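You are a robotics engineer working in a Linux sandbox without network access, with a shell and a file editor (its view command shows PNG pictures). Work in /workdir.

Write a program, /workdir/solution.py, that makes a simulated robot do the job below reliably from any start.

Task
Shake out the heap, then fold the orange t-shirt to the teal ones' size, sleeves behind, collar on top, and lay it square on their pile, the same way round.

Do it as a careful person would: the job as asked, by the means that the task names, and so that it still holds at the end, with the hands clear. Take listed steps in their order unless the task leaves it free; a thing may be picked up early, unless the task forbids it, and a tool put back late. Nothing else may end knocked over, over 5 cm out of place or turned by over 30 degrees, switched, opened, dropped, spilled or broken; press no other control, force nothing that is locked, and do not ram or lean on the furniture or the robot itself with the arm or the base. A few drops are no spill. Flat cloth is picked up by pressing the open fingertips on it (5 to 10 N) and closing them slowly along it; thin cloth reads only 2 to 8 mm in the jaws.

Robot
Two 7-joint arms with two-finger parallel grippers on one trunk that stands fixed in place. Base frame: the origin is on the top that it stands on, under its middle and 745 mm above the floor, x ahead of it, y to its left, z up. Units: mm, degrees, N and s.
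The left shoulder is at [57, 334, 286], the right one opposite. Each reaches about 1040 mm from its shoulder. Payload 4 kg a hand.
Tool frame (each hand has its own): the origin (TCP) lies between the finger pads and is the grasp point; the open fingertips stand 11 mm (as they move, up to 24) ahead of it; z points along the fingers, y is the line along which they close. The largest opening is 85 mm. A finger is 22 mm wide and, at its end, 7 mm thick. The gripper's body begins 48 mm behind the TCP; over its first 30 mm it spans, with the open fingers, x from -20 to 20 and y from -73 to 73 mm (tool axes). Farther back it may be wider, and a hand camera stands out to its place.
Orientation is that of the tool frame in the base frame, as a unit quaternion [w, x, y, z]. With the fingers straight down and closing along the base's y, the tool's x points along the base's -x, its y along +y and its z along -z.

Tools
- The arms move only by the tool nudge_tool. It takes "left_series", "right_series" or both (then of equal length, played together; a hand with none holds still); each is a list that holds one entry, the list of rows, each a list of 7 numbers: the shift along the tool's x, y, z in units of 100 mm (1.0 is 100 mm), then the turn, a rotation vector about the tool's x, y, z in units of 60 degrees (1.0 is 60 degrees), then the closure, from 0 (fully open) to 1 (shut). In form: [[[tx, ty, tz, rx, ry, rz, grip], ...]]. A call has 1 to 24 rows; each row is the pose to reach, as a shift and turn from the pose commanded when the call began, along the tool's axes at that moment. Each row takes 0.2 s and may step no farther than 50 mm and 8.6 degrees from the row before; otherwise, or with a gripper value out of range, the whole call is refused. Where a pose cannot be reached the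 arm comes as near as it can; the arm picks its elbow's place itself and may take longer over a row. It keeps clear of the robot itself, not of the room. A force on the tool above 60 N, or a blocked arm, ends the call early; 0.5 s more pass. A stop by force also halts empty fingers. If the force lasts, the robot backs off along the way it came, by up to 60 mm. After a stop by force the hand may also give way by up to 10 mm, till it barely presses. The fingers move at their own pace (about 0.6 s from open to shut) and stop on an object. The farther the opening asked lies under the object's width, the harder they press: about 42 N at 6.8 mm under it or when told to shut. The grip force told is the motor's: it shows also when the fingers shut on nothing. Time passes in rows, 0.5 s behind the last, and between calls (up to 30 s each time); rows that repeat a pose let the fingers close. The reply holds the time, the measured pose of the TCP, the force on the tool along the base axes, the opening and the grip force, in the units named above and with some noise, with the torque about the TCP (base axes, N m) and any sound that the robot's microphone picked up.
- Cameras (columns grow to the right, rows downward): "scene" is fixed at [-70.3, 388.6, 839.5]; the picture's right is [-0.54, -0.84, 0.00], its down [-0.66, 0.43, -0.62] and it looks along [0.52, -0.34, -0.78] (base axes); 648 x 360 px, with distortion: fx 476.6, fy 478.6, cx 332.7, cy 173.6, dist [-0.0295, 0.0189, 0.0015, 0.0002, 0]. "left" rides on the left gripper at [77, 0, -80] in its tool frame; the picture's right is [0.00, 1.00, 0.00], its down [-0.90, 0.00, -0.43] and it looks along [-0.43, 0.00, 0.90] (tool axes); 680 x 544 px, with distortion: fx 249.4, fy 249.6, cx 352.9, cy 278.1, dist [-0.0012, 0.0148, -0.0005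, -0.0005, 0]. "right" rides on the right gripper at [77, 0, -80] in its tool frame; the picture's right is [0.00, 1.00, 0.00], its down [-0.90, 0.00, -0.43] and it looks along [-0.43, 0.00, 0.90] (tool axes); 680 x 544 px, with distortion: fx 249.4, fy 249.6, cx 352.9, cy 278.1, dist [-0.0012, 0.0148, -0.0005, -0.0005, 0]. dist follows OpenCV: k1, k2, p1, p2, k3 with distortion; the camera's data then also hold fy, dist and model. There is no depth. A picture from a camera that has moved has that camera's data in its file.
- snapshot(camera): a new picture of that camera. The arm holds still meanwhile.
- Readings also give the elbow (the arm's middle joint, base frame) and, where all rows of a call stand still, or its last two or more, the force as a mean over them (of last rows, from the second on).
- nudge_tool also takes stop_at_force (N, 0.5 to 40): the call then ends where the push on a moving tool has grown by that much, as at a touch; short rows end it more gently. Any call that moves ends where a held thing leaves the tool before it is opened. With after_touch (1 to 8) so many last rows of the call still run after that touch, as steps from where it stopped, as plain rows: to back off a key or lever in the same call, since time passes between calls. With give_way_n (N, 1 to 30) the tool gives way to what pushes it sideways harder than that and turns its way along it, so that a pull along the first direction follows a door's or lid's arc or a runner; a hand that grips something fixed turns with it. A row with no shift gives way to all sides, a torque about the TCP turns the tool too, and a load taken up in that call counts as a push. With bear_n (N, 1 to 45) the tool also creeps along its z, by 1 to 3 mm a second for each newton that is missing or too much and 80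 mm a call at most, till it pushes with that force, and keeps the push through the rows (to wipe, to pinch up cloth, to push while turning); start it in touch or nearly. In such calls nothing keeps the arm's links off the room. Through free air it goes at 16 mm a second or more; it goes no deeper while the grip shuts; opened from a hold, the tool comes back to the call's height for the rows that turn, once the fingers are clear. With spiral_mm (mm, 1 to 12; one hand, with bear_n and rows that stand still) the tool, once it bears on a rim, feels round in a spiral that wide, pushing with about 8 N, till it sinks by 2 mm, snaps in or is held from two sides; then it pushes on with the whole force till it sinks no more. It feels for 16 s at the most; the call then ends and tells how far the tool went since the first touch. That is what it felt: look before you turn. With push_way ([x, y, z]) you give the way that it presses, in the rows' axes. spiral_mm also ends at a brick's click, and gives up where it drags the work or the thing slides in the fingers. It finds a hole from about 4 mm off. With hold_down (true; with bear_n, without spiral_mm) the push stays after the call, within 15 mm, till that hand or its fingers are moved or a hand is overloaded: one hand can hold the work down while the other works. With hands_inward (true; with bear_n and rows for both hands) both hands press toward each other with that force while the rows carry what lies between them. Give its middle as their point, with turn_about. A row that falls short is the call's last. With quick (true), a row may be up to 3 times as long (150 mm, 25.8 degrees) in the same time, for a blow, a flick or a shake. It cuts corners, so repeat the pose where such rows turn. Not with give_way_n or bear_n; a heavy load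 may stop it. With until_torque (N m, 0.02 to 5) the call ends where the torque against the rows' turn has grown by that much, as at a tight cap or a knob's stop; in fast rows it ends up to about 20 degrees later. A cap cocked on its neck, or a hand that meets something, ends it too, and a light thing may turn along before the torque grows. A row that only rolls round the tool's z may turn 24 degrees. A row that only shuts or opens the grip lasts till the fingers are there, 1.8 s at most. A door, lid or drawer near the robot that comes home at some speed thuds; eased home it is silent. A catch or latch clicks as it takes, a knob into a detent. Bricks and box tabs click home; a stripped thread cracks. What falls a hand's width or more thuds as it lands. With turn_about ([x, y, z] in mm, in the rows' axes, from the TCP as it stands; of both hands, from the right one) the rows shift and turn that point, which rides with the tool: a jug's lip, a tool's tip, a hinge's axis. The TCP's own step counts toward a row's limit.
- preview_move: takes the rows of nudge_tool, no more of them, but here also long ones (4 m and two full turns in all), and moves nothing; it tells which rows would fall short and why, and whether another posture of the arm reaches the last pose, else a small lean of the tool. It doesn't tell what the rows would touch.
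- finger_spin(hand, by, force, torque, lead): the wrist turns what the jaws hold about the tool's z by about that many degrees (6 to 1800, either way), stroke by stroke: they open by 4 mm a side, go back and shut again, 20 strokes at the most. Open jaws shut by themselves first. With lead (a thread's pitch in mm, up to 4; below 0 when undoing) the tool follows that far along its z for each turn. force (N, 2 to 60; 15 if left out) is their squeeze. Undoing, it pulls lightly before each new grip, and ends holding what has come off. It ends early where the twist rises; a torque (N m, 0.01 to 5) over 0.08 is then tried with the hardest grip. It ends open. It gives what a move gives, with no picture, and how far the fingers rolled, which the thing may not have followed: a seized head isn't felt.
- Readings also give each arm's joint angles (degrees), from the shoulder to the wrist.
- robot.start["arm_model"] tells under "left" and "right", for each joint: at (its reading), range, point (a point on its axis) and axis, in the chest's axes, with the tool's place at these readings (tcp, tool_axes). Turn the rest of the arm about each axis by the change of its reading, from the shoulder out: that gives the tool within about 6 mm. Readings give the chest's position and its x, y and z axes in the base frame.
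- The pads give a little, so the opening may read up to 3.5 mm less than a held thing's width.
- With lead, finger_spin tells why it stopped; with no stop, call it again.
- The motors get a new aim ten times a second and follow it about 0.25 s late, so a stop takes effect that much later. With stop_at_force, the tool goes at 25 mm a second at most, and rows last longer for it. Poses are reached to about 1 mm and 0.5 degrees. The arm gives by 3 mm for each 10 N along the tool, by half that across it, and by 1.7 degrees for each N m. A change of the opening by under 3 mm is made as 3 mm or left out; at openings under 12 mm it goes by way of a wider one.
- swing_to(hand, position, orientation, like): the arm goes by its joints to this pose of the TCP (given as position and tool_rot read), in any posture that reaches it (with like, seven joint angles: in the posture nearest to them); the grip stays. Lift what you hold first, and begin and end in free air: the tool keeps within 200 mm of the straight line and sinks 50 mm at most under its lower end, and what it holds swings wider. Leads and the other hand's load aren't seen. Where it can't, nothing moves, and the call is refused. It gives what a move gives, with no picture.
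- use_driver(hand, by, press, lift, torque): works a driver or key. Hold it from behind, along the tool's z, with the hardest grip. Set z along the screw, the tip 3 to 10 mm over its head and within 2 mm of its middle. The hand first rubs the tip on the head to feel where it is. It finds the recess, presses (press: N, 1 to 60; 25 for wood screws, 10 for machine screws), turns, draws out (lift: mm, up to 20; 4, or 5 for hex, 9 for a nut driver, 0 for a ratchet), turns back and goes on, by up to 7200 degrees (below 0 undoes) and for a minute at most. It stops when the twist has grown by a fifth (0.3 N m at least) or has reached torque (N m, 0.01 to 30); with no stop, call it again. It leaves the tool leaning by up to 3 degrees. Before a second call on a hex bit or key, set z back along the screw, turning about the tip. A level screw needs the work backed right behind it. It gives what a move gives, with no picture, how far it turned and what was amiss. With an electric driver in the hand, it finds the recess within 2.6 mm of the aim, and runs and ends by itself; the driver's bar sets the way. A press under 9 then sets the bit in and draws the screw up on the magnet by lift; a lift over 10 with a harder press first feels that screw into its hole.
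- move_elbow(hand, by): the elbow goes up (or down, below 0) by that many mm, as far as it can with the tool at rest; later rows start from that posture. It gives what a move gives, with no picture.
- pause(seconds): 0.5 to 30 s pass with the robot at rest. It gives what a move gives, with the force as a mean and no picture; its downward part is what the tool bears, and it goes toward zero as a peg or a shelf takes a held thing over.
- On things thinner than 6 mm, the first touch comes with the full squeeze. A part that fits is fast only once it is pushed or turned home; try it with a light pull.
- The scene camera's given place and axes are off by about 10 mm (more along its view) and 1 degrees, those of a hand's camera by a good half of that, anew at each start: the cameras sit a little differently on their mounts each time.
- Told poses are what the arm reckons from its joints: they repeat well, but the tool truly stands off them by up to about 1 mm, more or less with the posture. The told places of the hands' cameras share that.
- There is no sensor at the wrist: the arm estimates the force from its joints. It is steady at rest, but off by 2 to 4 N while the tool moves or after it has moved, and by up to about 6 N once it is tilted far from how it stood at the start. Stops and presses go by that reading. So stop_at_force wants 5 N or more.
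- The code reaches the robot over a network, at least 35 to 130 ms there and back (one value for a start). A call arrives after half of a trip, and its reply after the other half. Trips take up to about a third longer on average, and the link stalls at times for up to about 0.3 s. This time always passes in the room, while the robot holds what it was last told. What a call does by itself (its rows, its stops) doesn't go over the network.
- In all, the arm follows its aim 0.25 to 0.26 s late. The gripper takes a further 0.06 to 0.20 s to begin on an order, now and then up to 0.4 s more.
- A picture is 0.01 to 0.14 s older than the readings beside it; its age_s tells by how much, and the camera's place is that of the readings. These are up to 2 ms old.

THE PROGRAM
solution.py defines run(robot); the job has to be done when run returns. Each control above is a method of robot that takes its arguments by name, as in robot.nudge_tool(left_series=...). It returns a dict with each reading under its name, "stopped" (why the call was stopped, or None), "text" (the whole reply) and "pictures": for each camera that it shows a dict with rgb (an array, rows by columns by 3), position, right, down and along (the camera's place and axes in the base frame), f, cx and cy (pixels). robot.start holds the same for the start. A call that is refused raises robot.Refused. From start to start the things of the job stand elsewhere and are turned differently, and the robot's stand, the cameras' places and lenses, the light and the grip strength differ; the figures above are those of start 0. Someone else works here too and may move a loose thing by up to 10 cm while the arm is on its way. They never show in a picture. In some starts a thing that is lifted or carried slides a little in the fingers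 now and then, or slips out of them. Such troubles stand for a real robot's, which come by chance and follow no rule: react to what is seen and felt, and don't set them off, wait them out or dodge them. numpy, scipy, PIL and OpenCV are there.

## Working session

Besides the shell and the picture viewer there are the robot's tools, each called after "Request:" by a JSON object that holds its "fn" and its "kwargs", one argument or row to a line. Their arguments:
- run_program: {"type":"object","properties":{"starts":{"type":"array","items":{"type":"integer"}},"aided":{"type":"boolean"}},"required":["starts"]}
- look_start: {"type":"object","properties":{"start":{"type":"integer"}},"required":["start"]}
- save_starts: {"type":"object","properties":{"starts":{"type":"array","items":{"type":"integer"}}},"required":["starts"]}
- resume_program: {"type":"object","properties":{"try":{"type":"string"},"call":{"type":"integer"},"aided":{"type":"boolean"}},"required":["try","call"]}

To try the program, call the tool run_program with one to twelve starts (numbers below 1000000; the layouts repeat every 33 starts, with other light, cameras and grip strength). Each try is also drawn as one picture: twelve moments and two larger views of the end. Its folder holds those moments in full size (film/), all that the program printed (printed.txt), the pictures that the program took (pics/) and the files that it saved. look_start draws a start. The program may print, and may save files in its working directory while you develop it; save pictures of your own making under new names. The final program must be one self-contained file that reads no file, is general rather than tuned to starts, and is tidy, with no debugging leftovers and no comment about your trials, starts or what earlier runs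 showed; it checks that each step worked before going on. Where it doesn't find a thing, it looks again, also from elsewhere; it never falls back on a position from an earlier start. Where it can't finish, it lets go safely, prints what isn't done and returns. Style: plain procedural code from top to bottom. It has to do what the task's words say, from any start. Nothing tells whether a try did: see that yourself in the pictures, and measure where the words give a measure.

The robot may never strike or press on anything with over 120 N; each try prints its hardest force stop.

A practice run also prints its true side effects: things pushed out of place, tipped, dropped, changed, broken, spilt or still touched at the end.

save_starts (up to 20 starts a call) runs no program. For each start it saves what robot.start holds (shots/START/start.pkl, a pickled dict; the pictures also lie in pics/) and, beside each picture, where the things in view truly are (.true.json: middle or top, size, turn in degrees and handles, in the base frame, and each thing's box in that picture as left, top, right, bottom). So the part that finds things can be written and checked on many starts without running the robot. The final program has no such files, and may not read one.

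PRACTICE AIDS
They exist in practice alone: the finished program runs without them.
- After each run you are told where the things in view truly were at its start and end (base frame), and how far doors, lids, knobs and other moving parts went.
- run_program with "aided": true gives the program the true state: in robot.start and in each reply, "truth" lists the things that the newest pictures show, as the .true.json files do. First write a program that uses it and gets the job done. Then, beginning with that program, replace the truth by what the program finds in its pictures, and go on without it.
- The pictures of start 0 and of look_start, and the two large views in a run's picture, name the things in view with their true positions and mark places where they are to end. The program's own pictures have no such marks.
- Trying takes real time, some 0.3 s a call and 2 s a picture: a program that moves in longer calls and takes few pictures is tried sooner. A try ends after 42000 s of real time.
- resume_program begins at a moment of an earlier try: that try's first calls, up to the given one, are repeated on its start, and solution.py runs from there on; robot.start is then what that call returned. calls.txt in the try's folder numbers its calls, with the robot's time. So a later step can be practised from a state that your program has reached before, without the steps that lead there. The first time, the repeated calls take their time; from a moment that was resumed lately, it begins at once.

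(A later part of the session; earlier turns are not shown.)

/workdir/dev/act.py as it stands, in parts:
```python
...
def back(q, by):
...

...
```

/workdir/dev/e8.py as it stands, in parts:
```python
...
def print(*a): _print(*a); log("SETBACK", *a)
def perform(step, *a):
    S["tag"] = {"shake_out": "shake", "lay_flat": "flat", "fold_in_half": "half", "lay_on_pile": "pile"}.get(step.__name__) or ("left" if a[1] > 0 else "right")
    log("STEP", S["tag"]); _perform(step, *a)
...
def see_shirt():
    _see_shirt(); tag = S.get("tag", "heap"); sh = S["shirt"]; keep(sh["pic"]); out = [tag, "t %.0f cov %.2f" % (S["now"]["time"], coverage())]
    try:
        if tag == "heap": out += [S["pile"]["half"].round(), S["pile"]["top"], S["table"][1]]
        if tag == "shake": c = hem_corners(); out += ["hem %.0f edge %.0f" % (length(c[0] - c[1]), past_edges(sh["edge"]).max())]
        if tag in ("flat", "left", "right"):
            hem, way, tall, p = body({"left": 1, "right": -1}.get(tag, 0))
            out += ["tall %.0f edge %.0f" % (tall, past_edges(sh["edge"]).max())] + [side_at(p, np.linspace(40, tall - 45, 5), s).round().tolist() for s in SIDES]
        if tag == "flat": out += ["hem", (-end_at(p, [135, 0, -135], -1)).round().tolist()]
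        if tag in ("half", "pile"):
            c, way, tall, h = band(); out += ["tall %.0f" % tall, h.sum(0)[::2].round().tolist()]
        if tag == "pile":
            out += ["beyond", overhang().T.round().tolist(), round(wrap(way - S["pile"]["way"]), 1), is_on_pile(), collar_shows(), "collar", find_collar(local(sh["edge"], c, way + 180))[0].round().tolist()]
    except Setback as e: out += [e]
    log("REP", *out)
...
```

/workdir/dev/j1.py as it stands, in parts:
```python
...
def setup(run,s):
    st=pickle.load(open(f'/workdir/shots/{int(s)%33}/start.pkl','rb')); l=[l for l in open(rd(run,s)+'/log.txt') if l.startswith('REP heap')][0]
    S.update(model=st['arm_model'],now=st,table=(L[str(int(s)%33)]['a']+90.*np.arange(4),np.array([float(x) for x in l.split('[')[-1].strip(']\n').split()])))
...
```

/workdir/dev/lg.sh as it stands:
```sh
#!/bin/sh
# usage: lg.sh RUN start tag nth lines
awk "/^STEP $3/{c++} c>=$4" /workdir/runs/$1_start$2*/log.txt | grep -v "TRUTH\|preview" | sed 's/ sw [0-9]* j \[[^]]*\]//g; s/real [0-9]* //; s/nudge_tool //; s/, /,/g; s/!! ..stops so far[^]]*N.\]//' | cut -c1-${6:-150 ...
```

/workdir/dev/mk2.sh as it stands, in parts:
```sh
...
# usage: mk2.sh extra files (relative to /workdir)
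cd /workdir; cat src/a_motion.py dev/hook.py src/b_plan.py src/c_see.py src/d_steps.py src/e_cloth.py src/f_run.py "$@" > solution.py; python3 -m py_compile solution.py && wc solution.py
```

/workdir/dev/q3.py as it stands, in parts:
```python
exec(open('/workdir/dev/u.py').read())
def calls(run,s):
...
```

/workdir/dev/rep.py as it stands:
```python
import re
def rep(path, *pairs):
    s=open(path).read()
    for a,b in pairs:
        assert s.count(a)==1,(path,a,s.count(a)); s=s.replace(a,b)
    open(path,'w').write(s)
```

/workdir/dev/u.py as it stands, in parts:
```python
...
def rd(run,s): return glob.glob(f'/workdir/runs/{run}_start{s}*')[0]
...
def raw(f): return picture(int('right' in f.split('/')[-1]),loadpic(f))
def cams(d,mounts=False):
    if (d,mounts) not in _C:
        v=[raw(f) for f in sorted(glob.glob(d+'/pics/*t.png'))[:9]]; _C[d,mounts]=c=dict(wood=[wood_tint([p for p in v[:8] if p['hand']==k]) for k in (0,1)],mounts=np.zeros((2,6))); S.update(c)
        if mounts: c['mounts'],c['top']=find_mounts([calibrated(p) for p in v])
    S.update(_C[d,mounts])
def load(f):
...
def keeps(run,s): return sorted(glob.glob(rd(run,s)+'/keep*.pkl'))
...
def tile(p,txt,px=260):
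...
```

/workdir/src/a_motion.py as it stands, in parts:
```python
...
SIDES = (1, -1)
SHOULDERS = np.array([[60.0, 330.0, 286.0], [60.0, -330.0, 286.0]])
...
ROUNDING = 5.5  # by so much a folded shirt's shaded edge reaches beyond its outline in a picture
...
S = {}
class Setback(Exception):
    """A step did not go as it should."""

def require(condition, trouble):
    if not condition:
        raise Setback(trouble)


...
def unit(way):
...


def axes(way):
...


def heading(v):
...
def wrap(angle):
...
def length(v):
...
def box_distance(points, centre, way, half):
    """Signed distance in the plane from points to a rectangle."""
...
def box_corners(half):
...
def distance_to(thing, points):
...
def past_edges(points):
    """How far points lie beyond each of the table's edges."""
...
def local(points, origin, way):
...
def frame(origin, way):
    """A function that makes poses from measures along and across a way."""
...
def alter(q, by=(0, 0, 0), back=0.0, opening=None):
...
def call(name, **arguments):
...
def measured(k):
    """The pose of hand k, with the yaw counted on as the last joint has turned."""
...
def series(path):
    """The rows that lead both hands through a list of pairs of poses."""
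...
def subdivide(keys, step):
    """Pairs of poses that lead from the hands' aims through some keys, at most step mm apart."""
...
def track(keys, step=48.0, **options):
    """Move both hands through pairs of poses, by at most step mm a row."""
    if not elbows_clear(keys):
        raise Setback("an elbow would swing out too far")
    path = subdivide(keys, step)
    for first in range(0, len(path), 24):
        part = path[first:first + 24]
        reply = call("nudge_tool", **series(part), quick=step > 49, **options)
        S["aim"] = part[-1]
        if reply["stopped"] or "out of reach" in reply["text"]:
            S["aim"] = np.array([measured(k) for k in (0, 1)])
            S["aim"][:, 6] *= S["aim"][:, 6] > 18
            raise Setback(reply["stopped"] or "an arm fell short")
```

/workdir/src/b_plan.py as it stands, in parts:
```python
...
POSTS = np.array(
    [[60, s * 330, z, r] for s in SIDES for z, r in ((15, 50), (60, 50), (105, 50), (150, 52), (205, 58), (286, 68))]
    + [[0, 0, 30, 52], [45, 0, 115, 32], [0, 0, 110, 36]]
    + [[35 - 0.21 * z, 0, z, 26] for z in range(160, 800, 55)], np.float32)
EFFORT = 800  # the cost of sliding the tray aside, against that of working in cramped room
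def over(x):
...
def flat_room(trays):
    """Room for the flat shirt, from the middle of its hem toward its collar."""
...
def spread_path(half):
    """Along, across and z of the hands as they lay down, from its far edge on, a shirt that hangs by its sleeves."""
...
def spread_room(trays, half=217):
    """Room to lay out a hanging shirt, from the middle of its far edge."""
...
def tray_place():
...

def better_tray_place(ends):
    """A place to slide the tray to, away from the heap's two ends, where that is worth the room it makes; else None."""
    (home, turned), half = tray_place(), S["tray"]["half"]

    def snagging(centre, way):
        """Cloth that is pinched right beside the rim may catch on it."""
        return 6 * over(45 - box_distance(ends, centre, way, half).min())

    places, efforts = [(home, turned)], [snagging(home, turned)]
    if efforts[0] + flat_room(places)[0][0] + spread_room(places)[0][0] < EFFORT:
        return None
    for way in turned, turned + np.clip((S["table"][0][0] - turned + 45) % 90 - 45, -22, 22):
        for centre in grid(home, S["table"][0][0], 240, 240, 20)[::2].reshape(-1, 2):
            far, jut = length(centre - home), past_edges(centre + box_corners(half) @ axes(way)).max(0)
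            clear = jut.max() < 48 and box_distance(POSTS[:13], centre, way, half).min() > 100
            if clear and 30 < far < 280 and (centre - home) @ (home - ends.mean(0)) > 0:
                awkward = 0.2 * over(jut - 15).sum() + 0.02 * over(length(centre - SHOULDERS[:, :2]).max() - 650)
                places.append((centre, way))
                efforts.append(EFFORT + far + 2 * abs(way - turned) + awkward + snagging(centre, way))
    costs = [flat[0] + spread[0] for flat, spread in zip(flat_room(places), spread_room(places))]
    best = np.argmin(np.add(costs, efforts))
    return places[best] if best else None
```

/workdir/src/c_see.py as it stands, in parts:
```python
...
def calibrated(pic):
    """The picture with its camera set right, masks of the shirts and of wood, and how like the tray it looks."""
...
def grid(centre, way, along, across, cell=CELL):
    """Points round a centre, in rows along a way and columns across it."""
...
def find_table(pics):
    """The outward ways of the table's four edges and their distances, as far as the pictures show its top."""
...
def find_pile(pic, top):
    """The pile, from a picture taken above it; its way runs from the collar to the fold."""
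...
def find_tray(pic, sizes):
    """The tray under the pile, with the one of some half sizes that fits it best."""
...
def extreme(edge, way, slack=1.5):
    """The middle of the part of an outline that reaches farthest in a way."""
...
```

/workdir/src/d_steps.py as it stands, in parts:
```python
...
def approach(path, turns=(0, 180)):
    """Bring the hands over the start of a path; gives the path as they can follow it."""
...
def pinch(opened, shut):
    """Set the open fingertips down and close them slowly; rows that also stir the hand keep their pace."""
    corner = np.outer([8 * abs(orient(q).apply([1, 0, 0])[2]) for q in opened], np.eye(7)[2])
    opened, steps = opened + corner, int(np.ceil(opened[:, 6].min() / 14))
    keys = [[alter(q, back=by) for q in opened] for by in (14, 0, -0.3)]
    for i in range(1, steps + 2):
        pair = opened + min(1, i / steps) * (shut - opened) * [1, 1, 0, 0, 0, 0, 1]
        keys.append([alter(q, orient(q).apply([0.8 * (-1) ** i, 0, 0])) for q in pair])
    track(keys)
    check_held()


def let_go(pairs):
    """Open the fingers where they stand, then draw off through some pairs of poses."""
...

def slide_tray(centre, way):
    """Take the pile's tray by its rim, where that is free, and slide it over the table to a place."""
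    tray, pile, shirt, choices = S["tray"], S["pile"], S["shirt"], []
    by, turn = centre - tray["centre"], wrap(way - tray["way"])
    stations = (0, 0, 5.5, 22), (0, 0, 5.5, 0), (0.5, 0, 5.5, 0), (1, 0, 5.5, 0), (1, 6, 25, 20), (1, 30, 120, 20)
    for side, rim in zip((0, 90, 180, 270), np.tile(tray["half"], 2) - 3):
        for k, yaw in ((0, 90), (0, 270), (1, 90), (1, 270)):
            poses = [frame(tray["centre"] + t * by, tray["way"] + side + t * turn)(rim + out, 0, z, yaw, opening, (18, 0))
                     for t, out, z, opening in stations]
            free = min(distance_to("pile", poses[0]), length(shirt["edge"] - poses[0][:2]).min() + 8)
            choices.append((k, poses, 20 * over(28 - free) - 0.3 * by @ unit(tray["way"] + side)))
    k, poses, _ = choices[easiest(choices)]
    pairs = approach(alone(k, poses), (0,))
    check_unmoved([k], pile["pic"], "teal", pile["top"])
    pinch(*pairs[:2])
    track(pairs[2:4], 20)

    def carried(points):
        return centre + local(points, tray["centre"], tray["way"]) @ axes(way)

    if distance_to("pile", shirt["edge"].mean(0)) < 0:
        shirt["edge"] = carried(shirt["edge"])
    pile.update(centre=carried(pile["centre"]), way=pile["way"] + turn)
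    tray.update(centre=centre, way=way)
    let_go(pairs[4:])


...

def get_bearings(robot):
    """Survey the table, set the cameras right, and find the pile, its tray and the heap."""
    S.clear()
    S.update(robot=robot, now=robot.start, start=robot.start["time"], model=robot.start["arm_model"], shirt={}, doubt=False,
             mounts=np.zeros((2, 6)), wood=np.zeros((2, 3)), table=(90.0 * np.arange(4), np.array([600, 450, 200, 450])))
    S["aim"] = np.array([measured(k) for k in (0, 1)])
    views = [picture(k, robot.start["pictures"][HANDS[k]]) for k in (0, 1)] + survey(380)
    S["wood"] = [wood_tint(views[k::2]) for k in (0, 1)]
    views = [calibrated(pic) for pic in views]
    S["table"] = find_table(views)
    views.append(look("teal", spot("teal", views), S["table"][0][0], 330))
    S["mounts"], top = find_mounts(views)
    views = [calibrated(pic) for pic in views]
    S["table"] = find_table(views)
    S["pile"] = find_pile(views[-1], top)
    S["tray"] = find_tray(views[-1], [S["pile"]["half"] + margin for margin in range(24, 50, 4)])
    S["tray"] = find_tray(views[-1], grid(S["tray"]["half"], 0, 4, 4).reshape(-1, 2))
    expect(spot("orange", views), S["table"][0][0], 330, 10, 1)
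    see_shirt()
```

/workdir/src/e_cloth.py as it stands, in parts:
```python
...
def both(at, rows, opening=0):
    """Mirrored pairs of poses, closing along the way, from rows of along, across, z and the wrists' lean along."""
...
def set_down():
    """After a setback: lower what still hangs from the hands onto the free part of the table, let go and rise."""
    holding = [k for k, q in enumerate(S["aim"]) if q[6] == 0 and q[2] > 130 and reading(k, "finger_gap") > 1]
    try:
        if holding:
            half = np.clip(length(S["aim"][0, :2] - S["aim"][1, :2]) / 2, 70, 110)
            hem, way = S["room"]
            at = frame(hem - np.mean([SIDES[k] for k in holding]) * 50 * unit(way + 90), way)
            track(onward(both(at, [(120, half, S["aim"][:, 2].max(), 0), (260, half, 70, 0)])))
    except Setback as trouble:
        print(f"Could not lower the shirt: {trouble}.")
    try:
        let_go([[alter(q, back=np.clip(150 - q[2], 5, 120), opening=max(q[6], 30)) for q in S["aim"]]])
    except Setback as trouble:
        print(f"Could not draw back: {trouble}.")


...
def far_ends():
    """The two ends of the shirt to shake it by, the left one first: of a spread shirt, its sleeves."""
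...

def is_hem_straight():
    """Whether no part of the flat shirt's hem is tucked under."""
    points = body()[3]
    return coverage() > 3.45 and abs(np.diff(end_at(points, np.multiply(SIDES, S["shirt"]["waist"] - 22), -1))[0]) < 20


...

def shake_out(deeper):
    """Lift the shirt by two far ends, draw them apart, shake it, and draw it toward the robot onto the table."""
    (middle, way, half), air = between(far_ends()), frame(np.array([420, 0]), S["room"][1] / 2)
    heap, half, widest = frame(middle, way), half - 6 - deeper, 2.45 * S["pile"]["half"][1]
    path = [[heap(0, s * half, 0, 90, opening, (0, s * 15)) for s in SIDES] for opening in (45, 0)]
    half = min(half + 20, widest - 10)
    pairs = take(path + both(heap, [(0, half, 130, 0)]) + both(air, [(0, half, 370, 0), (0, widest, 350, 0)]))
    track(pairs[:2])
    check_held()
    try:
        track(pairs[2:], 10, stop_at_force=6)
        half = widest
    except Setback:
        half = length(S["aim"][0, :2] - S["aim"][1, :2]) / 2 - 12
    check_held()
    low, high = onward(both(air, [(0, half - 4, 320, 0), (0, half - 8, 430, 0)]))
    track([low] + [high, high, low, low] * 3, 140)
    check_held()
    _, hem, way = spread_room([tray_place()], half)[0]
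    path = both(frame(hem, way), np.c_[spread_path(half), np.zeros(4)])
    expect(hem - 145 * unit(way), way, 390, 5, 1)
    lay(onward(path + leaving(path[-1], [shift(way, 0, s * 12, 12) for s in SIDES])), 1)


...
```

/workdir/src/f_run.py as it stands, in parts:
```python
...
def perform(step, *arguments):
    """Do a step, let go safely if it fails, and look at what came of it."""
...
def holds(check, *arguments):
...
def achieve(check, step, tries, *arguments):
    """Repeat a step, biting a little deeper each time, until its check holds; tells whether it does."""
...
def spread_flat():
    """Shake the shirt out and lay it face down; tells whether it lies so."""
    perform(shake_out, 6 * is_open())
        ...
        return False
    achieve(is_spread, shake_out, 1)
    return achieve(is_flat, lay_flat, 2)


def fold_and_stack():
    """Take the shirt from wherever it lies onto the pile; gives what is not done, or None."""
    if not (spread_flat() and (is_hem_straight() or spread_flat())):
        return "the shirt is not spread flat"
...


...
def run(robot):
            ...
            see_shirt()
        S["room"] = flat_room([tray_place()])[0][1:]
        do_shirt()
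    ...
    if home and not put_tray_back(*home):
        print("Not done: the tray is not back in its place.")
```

View /workdir/pics/v.png

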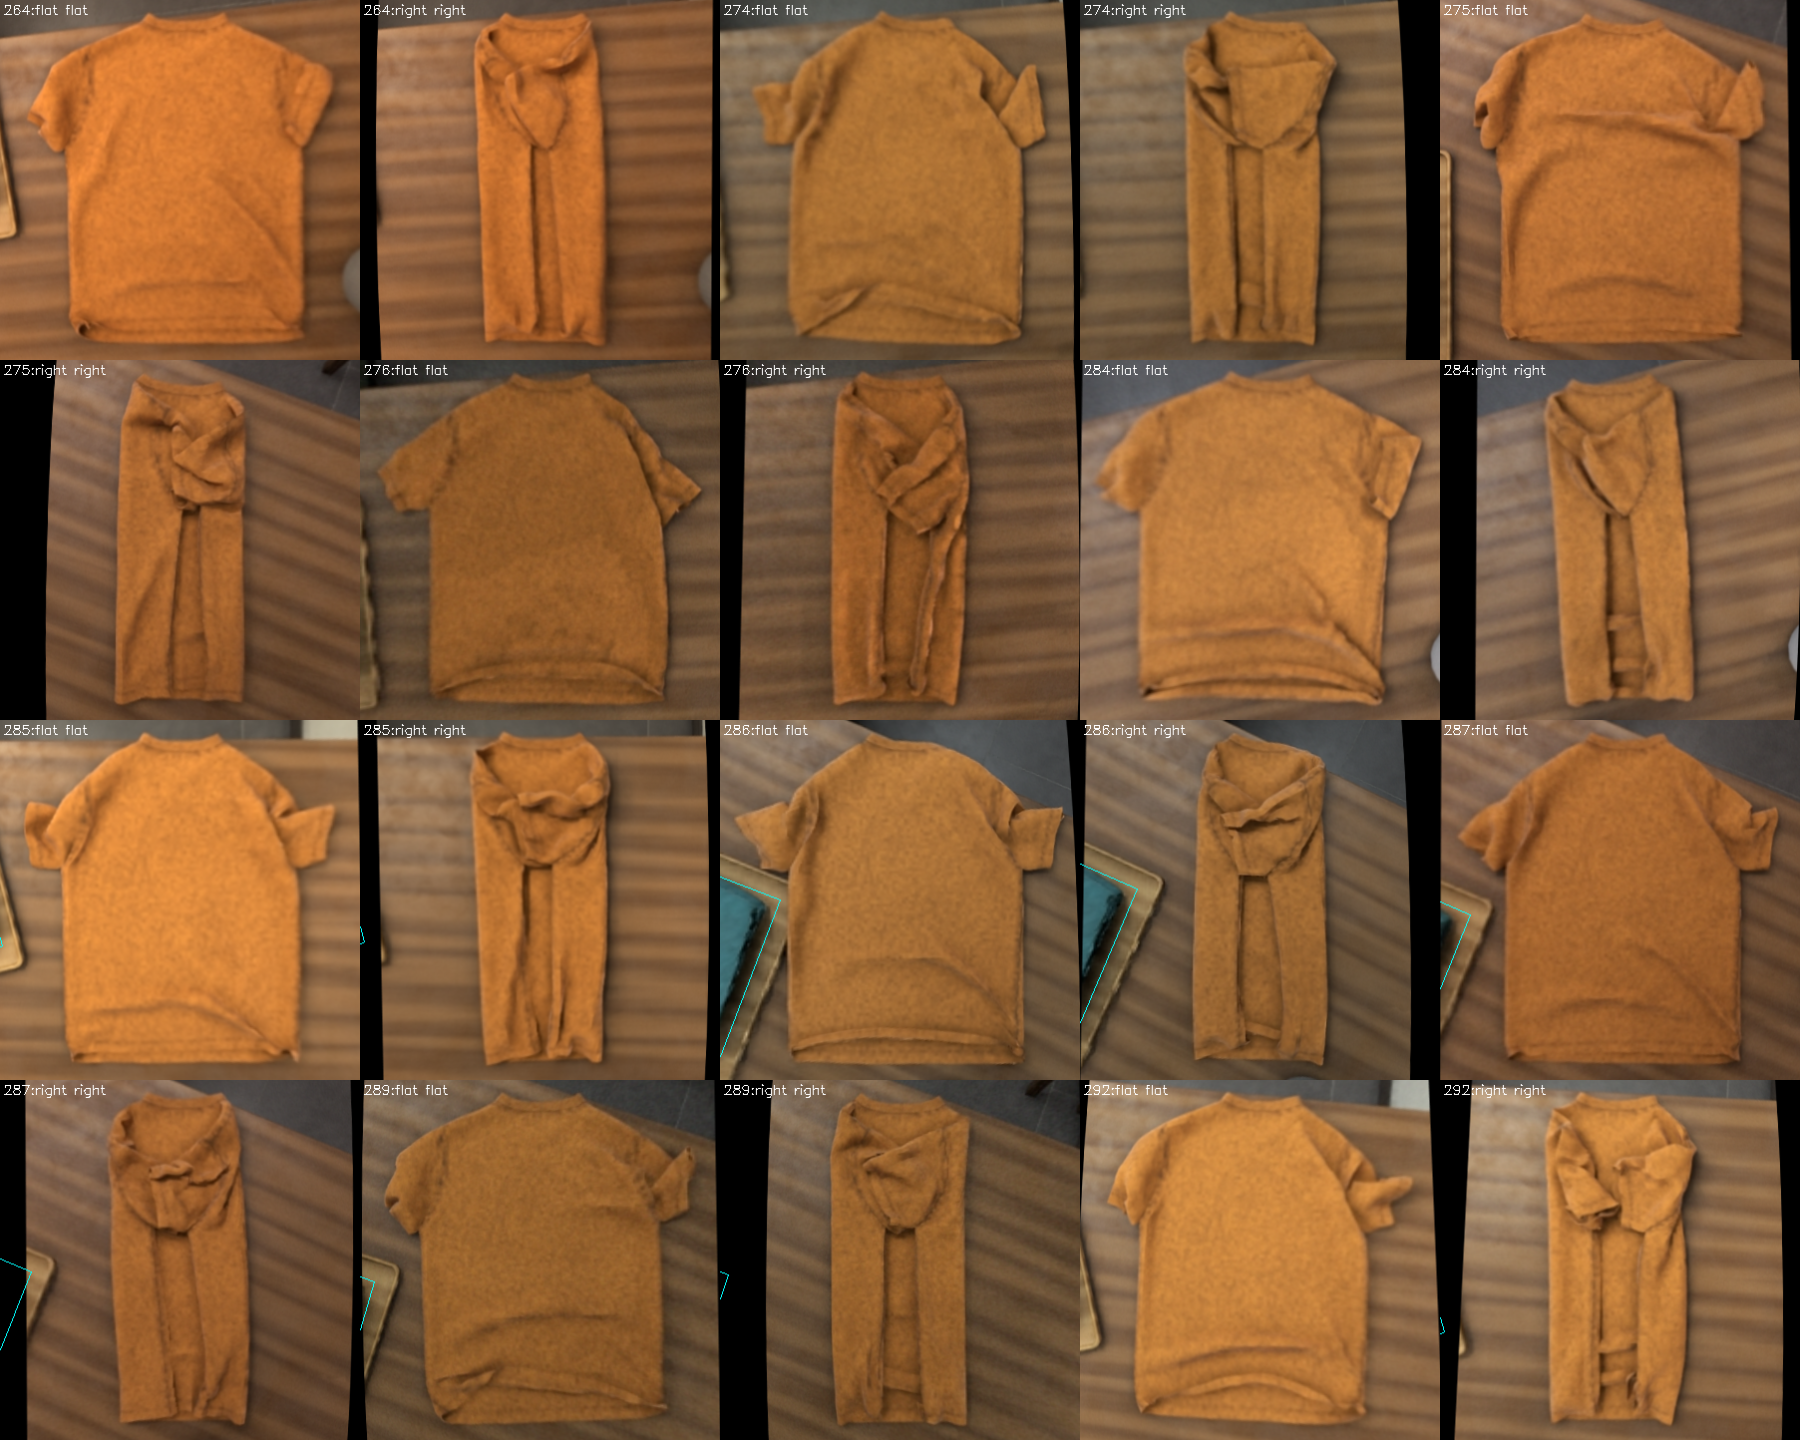

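```bash
cd /workdir
cat > dev/x19.py <<'E'

def run(robot):
    S.update(robot=robot, now=robot.start)
    S["aim"] = np.array([measured(k) for k in (0, 1)])
    def go(keys, step=48):
        P = subdivide(np.array(keys, float), step)
        for i in range(0, len(P), 24):
            p = P[i:i + 24]; r = call("nudge_tool", **series(p)); S["aim"] = p[-1]
    L = lambda y, z, o: [294, y, z, 187, 2, 13, o]
    R = lambda y, z, o: [290, y, z, 275, 0, -14, o]
    go([[L(513, 105, 22), R(226, 100, 45)], [L(511, 6, 22), R(226, 0, 45)]])
    go([[L(511, 6, 0), R(226 + i % 2, 0, o)] for i, o in enumerate((33, 22, 11, 0, 0))])
    for y in (216, 206, 196, 181, 160):
        go([[L(511, 6, 0), R(y, 7, 0)]], 10)
    for c in ("right", "scene"): call("snapshot", camera=c)
    go([[L(511, 6, 0), R(160, 9, 30)], [L(511, 6, 0), R(160, 11, 30)], [L(511, 6, 0), R(160, 120, 30)]])
    for c in ("right", "scene"): call("snapshot", camera=c)
E
cat src/a_motion.py dev/hook.py dev/x19.py > solution.py; sed -n 37,40p runs/020_start295/calls.txt
```

```text
37 84.9 s nudge_tool
38 85.8 s nudge_tool
39 85.9 s snapshot
40 88.6 s nudge_tool
```

Request:
{"fn": "resume_program", "kwargs": {
  "try": "020_start295",
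  "call": 38
}}

```text
start 295: the program ran to its end; ended at 100 s after 12 calls; force stops 0; side effects: linen tray is still touched; picture: runs/021_start295/film.png
truly, at the start (base frame, mm): orange t-shirt middle [320.0, 101.0, 31.0], its own corners (two of the hem, then the upper outer ends) [[354.0, 100.0, 8.0], [332.0, 115.0, 1.0], [298.0, 203.0, 1.0], [308.0, -2.0, 2.0]], the middle of its top edge [273.0, 101.0, 2.0], 21% lying open; folded teal t-shirt middle [314.0, 346.0, 36.0], turned 98.0 degrees; folded teal t-shirt middle [311.0, 349.0, 15.0], turned 95.0 degrees; linen tray middle [314.0, 351.0, 6.0], turned 97.0 degrees
truly, at the end (base frame, mm): orange t-shirt middle [326.0, 86.0, 28.0], its own corners (two of the hem, then the upper outer ends) [[357.0, 95.0, 6.0], [334.0, 106.0, 1.0], [294.0, 192.0, 1.0], [311.0, -6.0, 1.0]], the middle of its top edge [274.0, 90.0, 4.0], 22% lying open; folded teal t-shirt middle [311.0, 391.0, 15.0], turned 96.0 degrees; linen tray middle [313.0, 393.0, 6.0], turned 97.0 degrees; folded teal t-shirt middle [313.0, 388.0, 36.0], turned 98.0 degrees
truly, parts that move: balcony door left sash slides from 0 (shut) to 600 (open) mm: 0 at the start, 0 to 0 on the way, 0 at the end
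```

```bash
cd /workdir && grep -v TRUTH runs/021_start295/log.txt | sed 's/ sw [0-9]* j \[[^]]*\]//g; s/, /,/g' | cut -c1-170; python3 - <<'E'
import cv2,glob,numpy as np
fs=sorted(glob.glob('/workdir/runs/021_start295/pics/*right.png'))[-2:]; g=sorted(glob.glob('/workdir/runs/021_start295/pics/*scene.png'))[-1]
cv2.imwrite('/workdir/pics/v.png',np.hstack([cv2.resize(cv2.imread(f),(450,360)) for f in fs]+[cv2.imread(g)]))
E
```

```text
1 nudge_tool t=89.6 real 263 | [295,513,5,187,2,13] g 22.0 F [-1,-1,-1] | [290,228,3,275,0,-14] g 44.6 F [0,-1,5]
2 nudge_tool t=92.1 real 315 | [295,513,6,187,2,13] g 6.1 F [0,-1,0] | [291,228,5,275,0,-14] g 5.8 F [1,0,6]
3 nudge_tool t=93.1 real 339 | [295,512,6,187,2,13] g 6.1 F [0,-2,0] | [290,218,8,275,0,-14] g 5.8 F [-1,4,-1]
4 nudge_tool t=93.8 real 361 | [295,510,6,187,2,13] g 6.1 F [-1,-5,-2] | [291,211,9,275,0,-15] g 5.8 F [-2,7,0]
5 nudge_tool t=94.7 real 385 | [294,507,6,187,2,13] g 6.1 F [0,-9,2] | [290,203,9,275,0,-15] g 5.8 F [0,10,-1]
6 nudge_tool t=96.5 real 428 | [295,513,6,187,2,12] g 6.1 F [0,-1,-1] | [291,182,7,275,0,-14] g 5.8 F [0,0,1]
7 nudge_tool t=97.6 real 456 | [295,513,6,187,2,12] g 6.1 F [0,-1,0] | [290,161,8,275,0,-14] g 5.8 F [0,0,1]
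10 nudge_tool t=99.5 real 498 | [295,513,6,187,2,13] g 6.1 F [0,-1,0] | [290,160,120,275,0,-14] g 30.2 F [2,0,0]
```

View /workdir/pics/v.png

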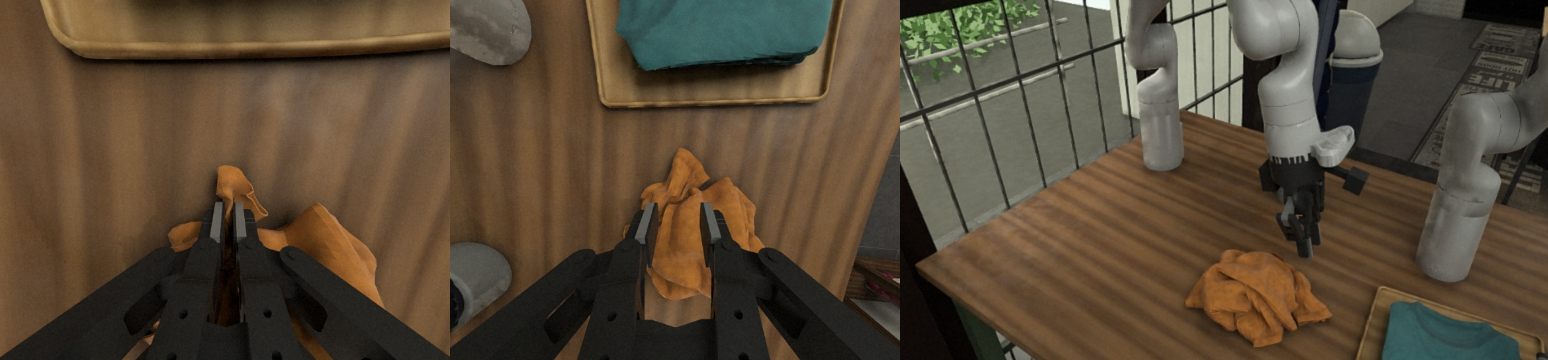

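```bash
cd /workdir; cat > /tmp/e2.py <<'E'
exec(open('/workdir/dev/rep.py').read())
rep('src/a_motion.py',('''def require(condition, trouble):''','''class Knock(Exception):
    """An arm has run into something, so the room is not as it is thought to be."""


def require(condition, trouble):'''),
('''            raise Setback(reply["stopped"] or "an arm fell short")
''','''            trouble = reply["stopped"] or "an arm fell short"
            raise Knock(trouble) if "passed its limit" in trouble else Setback(trouble)

'''))
s=open('src/b_plan.py').read(); i=s.index('def better_tray_place')
open('src/b_plan.py','w').write(s[:i]+'''def is_off_tray():
    return distance_to("tray", S["shirt"]["edge"]).min() > 8


def better_tray_place():
    """A place to slide the tray to, where the heap touches it or that is worth the room it makes; else None."""
    (home, turned), half, heap = tray_place(), S["tray"]["half"], S["shirt"]["edge"]
    places, efforts = [(home, turned)], [0 if is_off_tray() else np.inf]
    if efforts[0] + flat_room(places)[0][0] + spread_room(places)[0][0] < EFFORT:
        return None
    for way in turned, turned + np.clip((S["table"][0][0] - turned + 45) % 90 - 45, -22, 22):
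        for centre in grid(home, S["table"][0][0], 240, 240, 20)[::2].reshape(-1, 2):
            far, jut = length(centre - home), past_edges(centre + box_corners(half) @ axes(way)).max(0)
            clear = box_distance(POSTS[:13], centre, way, half).min() > 100 and box_distance(heap, centre, way, half).min() > 30
            if clear and jut.max() < 48 and 30 < far < 280 and (centre - home) @ (home - heap.mean(0)) > 0:
                awkward = 0.2 * over(jut - 15).sum() + 0.02 * over(length(centre - SHOULDERS[:, :2]).max() - 650)
                places.append((centre, way))
                efforts.append(EFFORT + far + 2 * abs(way - turned) + awkward)
    costs = [flat[0] + spread[0] for flat, spread in zip(flat_room(places), spread_room(places))]
    best = np.argmin(np.add(costs, efforts))
    return places[best] if best else None

''')
rep('src/d_steps.py',('''    keys = [[alter(q, back=by) for q in opened] for by in (14, 0, -0.3)]
''','''    keys = list(subdivide([[alter(q, back=by) for q in opened] for by in (14, 0, -0.3)], 22))
'''),
('''def slide_tray(centre, way):
    """Take the pile's tray by its rim, where that is free, and slide it over the table to a place."""
    tray, pile, shirt, choices = S["tray"], S["pile"], S["shirt"], []
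    by, turn = centre - tray["centre"], wrap(way - tray["way"])
    stations = (0, 0, 5.5, 22), (0, 0, 5.5, 0), (0.5, 0, 5.5, 0), (1, 0, 5.5, 0), (1, 6, 25, 20), (1, 30, 120, 20)
    for side, rim in zip((0, 90, 180, 270), np.tile(tray["half"], 2) - 3):
        for k, yaw in ((0, 90), (0, 270), (1, 90), (1, 270)):
            poses = [frame(tray["centre"] + t * by, tray["way"] + side + t * turn)(rim + out, 0, z, yaw, opening, (18, 0))
                     for t, out, z, opening in stations]
            free = min(distance_to("pile", poses[0]), length(shirt["edge"] - poses[0][:2]).min() + 8)
            choices.append((k, poses, 20 * over(28 - free) - 0.3 * by @ unit(tray["way"] + side)))
''','''def by_rim(side, by=0, turn=0, yaw=90):
    """Poses that take the tray by the rim of its side 0, 1, 2 or 3, shift and turn it, and leave it."""
    (centre, way), rim = tray_place(), S["tray"]["half"][side % 2] - 3
    stations = (0, 0, 5.5, 22), (0, 0, 5.5, 0), (0.5, 0, 5.5, 0), (1, 0, 5.5, 0), (1, 6, 25, 20), (1, 30, 120, 20)
    return [frame(centre + t * by, way + 90 * side + t * turn)(rim + out, 0, z, yaw, opening, (18, 0))
            for t, out, z, opening in stations]


def slide_tray(centre, way):
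    """Take the pile's tray by its rim, where that is free, and slide it over the table to a place."""
    tray, pile, shirt, choices = S["tray"], S["pile"], S["shirt"], []
    by, turn = centre - tray["centre"], wrap(way - tray["way"])
    for side in range(4):
        for k, yaw in ((0, 90), (0, 270), (1, 90), (1, 270)):
            poses = by_rim(side, by, turn, yaw)
            free = min(distance_to("pile", poses[0]), length(shirt["edge"] - poses[0][:2]).min() + 8)
            choices.append((k, poses, 20 * over(28 - free) - 0.3 * by @ unit(tray["way"] + 90 * side)))
'''))
rep('src/e_cloth.py',('''def shake_out(deeper):''','''def free_shirt(deeper):
    """Hold the tray by its far rim and pull away the cloth that has caught on it."""
    edge, (centre, way) = S["shirt"]["edge"], tray_place()
    caught = edge[distance_to("tray", edge).argmin()]
    at, side = frame(caught, heading(edge[length(edge - caught) < 50].mean(0) - caught)), round((heading(centre - caught) - way) / 90)
    pull = [at(34 + deeper + by, 0, z, 0, opening, (14, 0))
            for by, z, opening in ((0, 0, 45), (0, 0, 0), (10, 7, 0), (66, 7, 0), (66, 25, 30), (66, 120, 30))]
    pairs = approach(np.swapaxes([by_rim(side), pull], 0, 1))
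    pinch(*pairs[:2])
    track(pairs[2:4], 10)
    let_go(pairs[4:])


def shake_out(deeper):'''),
('''    path = both(frame(hem, way), np.c_[spread_path(half), np.zeros(4)])
''','''    path = both(frame(hem, way), [(110, half, 340, 0), *np.c_[spread_path(half), np.zeros(4)]])
'''),
('''def is_hem_straight():
    """Whether no part of the flat shirt's hem is tucked under."""
''','''def is_smooth():
    """Whether the flat shirt has no large wrinkles, and no part of its hem tucked under."""
'''))
open('src/e_cloth.py','a').write('''

def pat_sides(deeper):
    """Stroke the sides of the shirt on the pile up and inward, where they bulge most."""
    pile = S["pile"]
    at, points, paths = frame(pile["centre"], pile["way"]), local(S["shirt"]["edge"], pile["centre"], pile["way"]), []
    for s in SIDES:
        along, across = extreme(points[points[:, 0] < 50], s * 90, 6)
        flush, top = pile["half"][1] + ROUNDING + 11, pile["top"]
        out = max(s * across + 22, flush + 12)
        stroke = (out, 26), (flush + 5, 26), (flush + 3, top + 12), (flush - 12 - deeper, top + 15), (out, top + 25), (out, 150)
        paths.append([at(along, s * b, z, 90, 36) for b, z in stroke])
    pairs = approach(np.swapaxes(paths, 0, 1))
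    track(pairs, 20)
''')
rep('src/f_run.py',('''    return achieve(is_flat, lay_flat, 2)
''','''    if achieve(is_flat, lay_flat, 2):
        achieve(is_smooth, lay_flat, 1)
    return holds(is_flat)
'''),
('if not (spread_flat() and (is_hem_straight() or spread_flat())):','if not spread_flat():'),
('''def run(robot):
    home = None
    try:
        get_bearings(robot)
        place = better_tray_place(far_ends())
''','''def do_job(robot):
    """Make room, do the shirt, and put the tray back."""
    home = None
    try:
        get_bearings(robot)
        place = better_tray_place()
'''),
('''        S["room"] = flat_room''','''        require(achieve(is_off_tray, free_shirt, 3), "the shirt is caught on the tray")
        S["room"] = flat_room'''),
('''        print("Not done: the tray is not back in its place.")
''','''        print("Not done: the tray is not back in its place.")


def run(robot):
    try:
        do_job(robot)
    except Knock as knock:
        print(f"Not done: the job is broken off, as an arm has met something unforeseen ({knock}).")
        set_down()
'''))
rep('src/e_cloth.py',('''    except Setback as trouble:
        print(f"Could not lower''','''    except (Setback, Knock) as trouble:
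        print(f"Could not lower'''),('''    except Setback as trouble:
        print(f"Could not draw''','''    except (Setback, Knock) as trouble:
        print(f"Could not draw'''))
E
python3 /tmp/e2.py; cat > dev/res.py <<'E'
# usage: RUN start keepidx -> dev/state.py (get_bearings override for resume)
exec(open('/workdir/dev/u.py').read())
import base64
run_,s,i=sys.argv[1:4]; d=rd(run_,s); cams(d,True); fs=sorted(glob.glob(d+'/pics/*t.png'))
p=load(keeps(run_,s)[int(i)]); views=[calibrated(raw(f)) for f in fs[:9]]
st=dict(wood=S['wood'],mounts=S['mounts'],table=find_table(views),pile=p['pile'],shirt=p['shirt'],doubt=False,tag=p['tag'])
S['pile']=p0=find_pile(views[-1],p['pile']['top']); t=find_tray(views[-1],[np.array([143.5,124])])
st['tray']=dict(t,centre=p['pile']['centre']+local(t['centre'],p0['centre'],p0['way'])@axes(p['pile']['way']),way=t['way']+p['pile']['way']-p0['way'])
st['model']=pickle.load(open(f'/workdir/shots/{int(s)%33}/start.pkl','rb'))['arm_model']
def lit(v):
    if isinstance(v,np.ndarray): return 'np.array(%s)'%np.round(v.astype(float),4).tolist()
    if isinstance(v,dict): return '{'+','.join('%r:%s'%(k,lit(x)) for k,x in v.items())+'}'
    if isinstance(v,(list,tuple)): return '['+','.join(map(lit,v))+']'
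    return repr(v.item() if hasattr(v,'item') else v)
open('/workdir/dev/state.py','w').write('\ndef get_bearings(robot):\n    S.update(%s, robot=robot, now=robot.start, start=0)\n    S["aim"] = np.array([measured(k) for k in (0, 1)]); S["room"] = flat_room([tray_place()])[0][1:]\n'%lit(st))
print(p['tag'],'call',p['n'])
E
cat > dev/x22.py <<'E'

def do_job(robot):
    get_bearings(robot)
    perform(pat_sides, 0)
    perform(pat_sides, 10)
E
sed -i 's/"lay_on_pile": "pile"}/"lay_on_pile": "pile", "pat_sides": "pat", "free_shirt": "free"}/; s/if tag in ("half", "pile")/if tag in ("half", "pile", "pat")/; s/if tag == "pile":/if tag in ("pile", "pat"):/' dev/e8.py
python3 dev/res.py 020 284 6 && sh dev/mk2.sh dev/state.py dev/x22.py dev/e8.py
```

```text
pile call 146
 1459 10702 86431 solution.py
```

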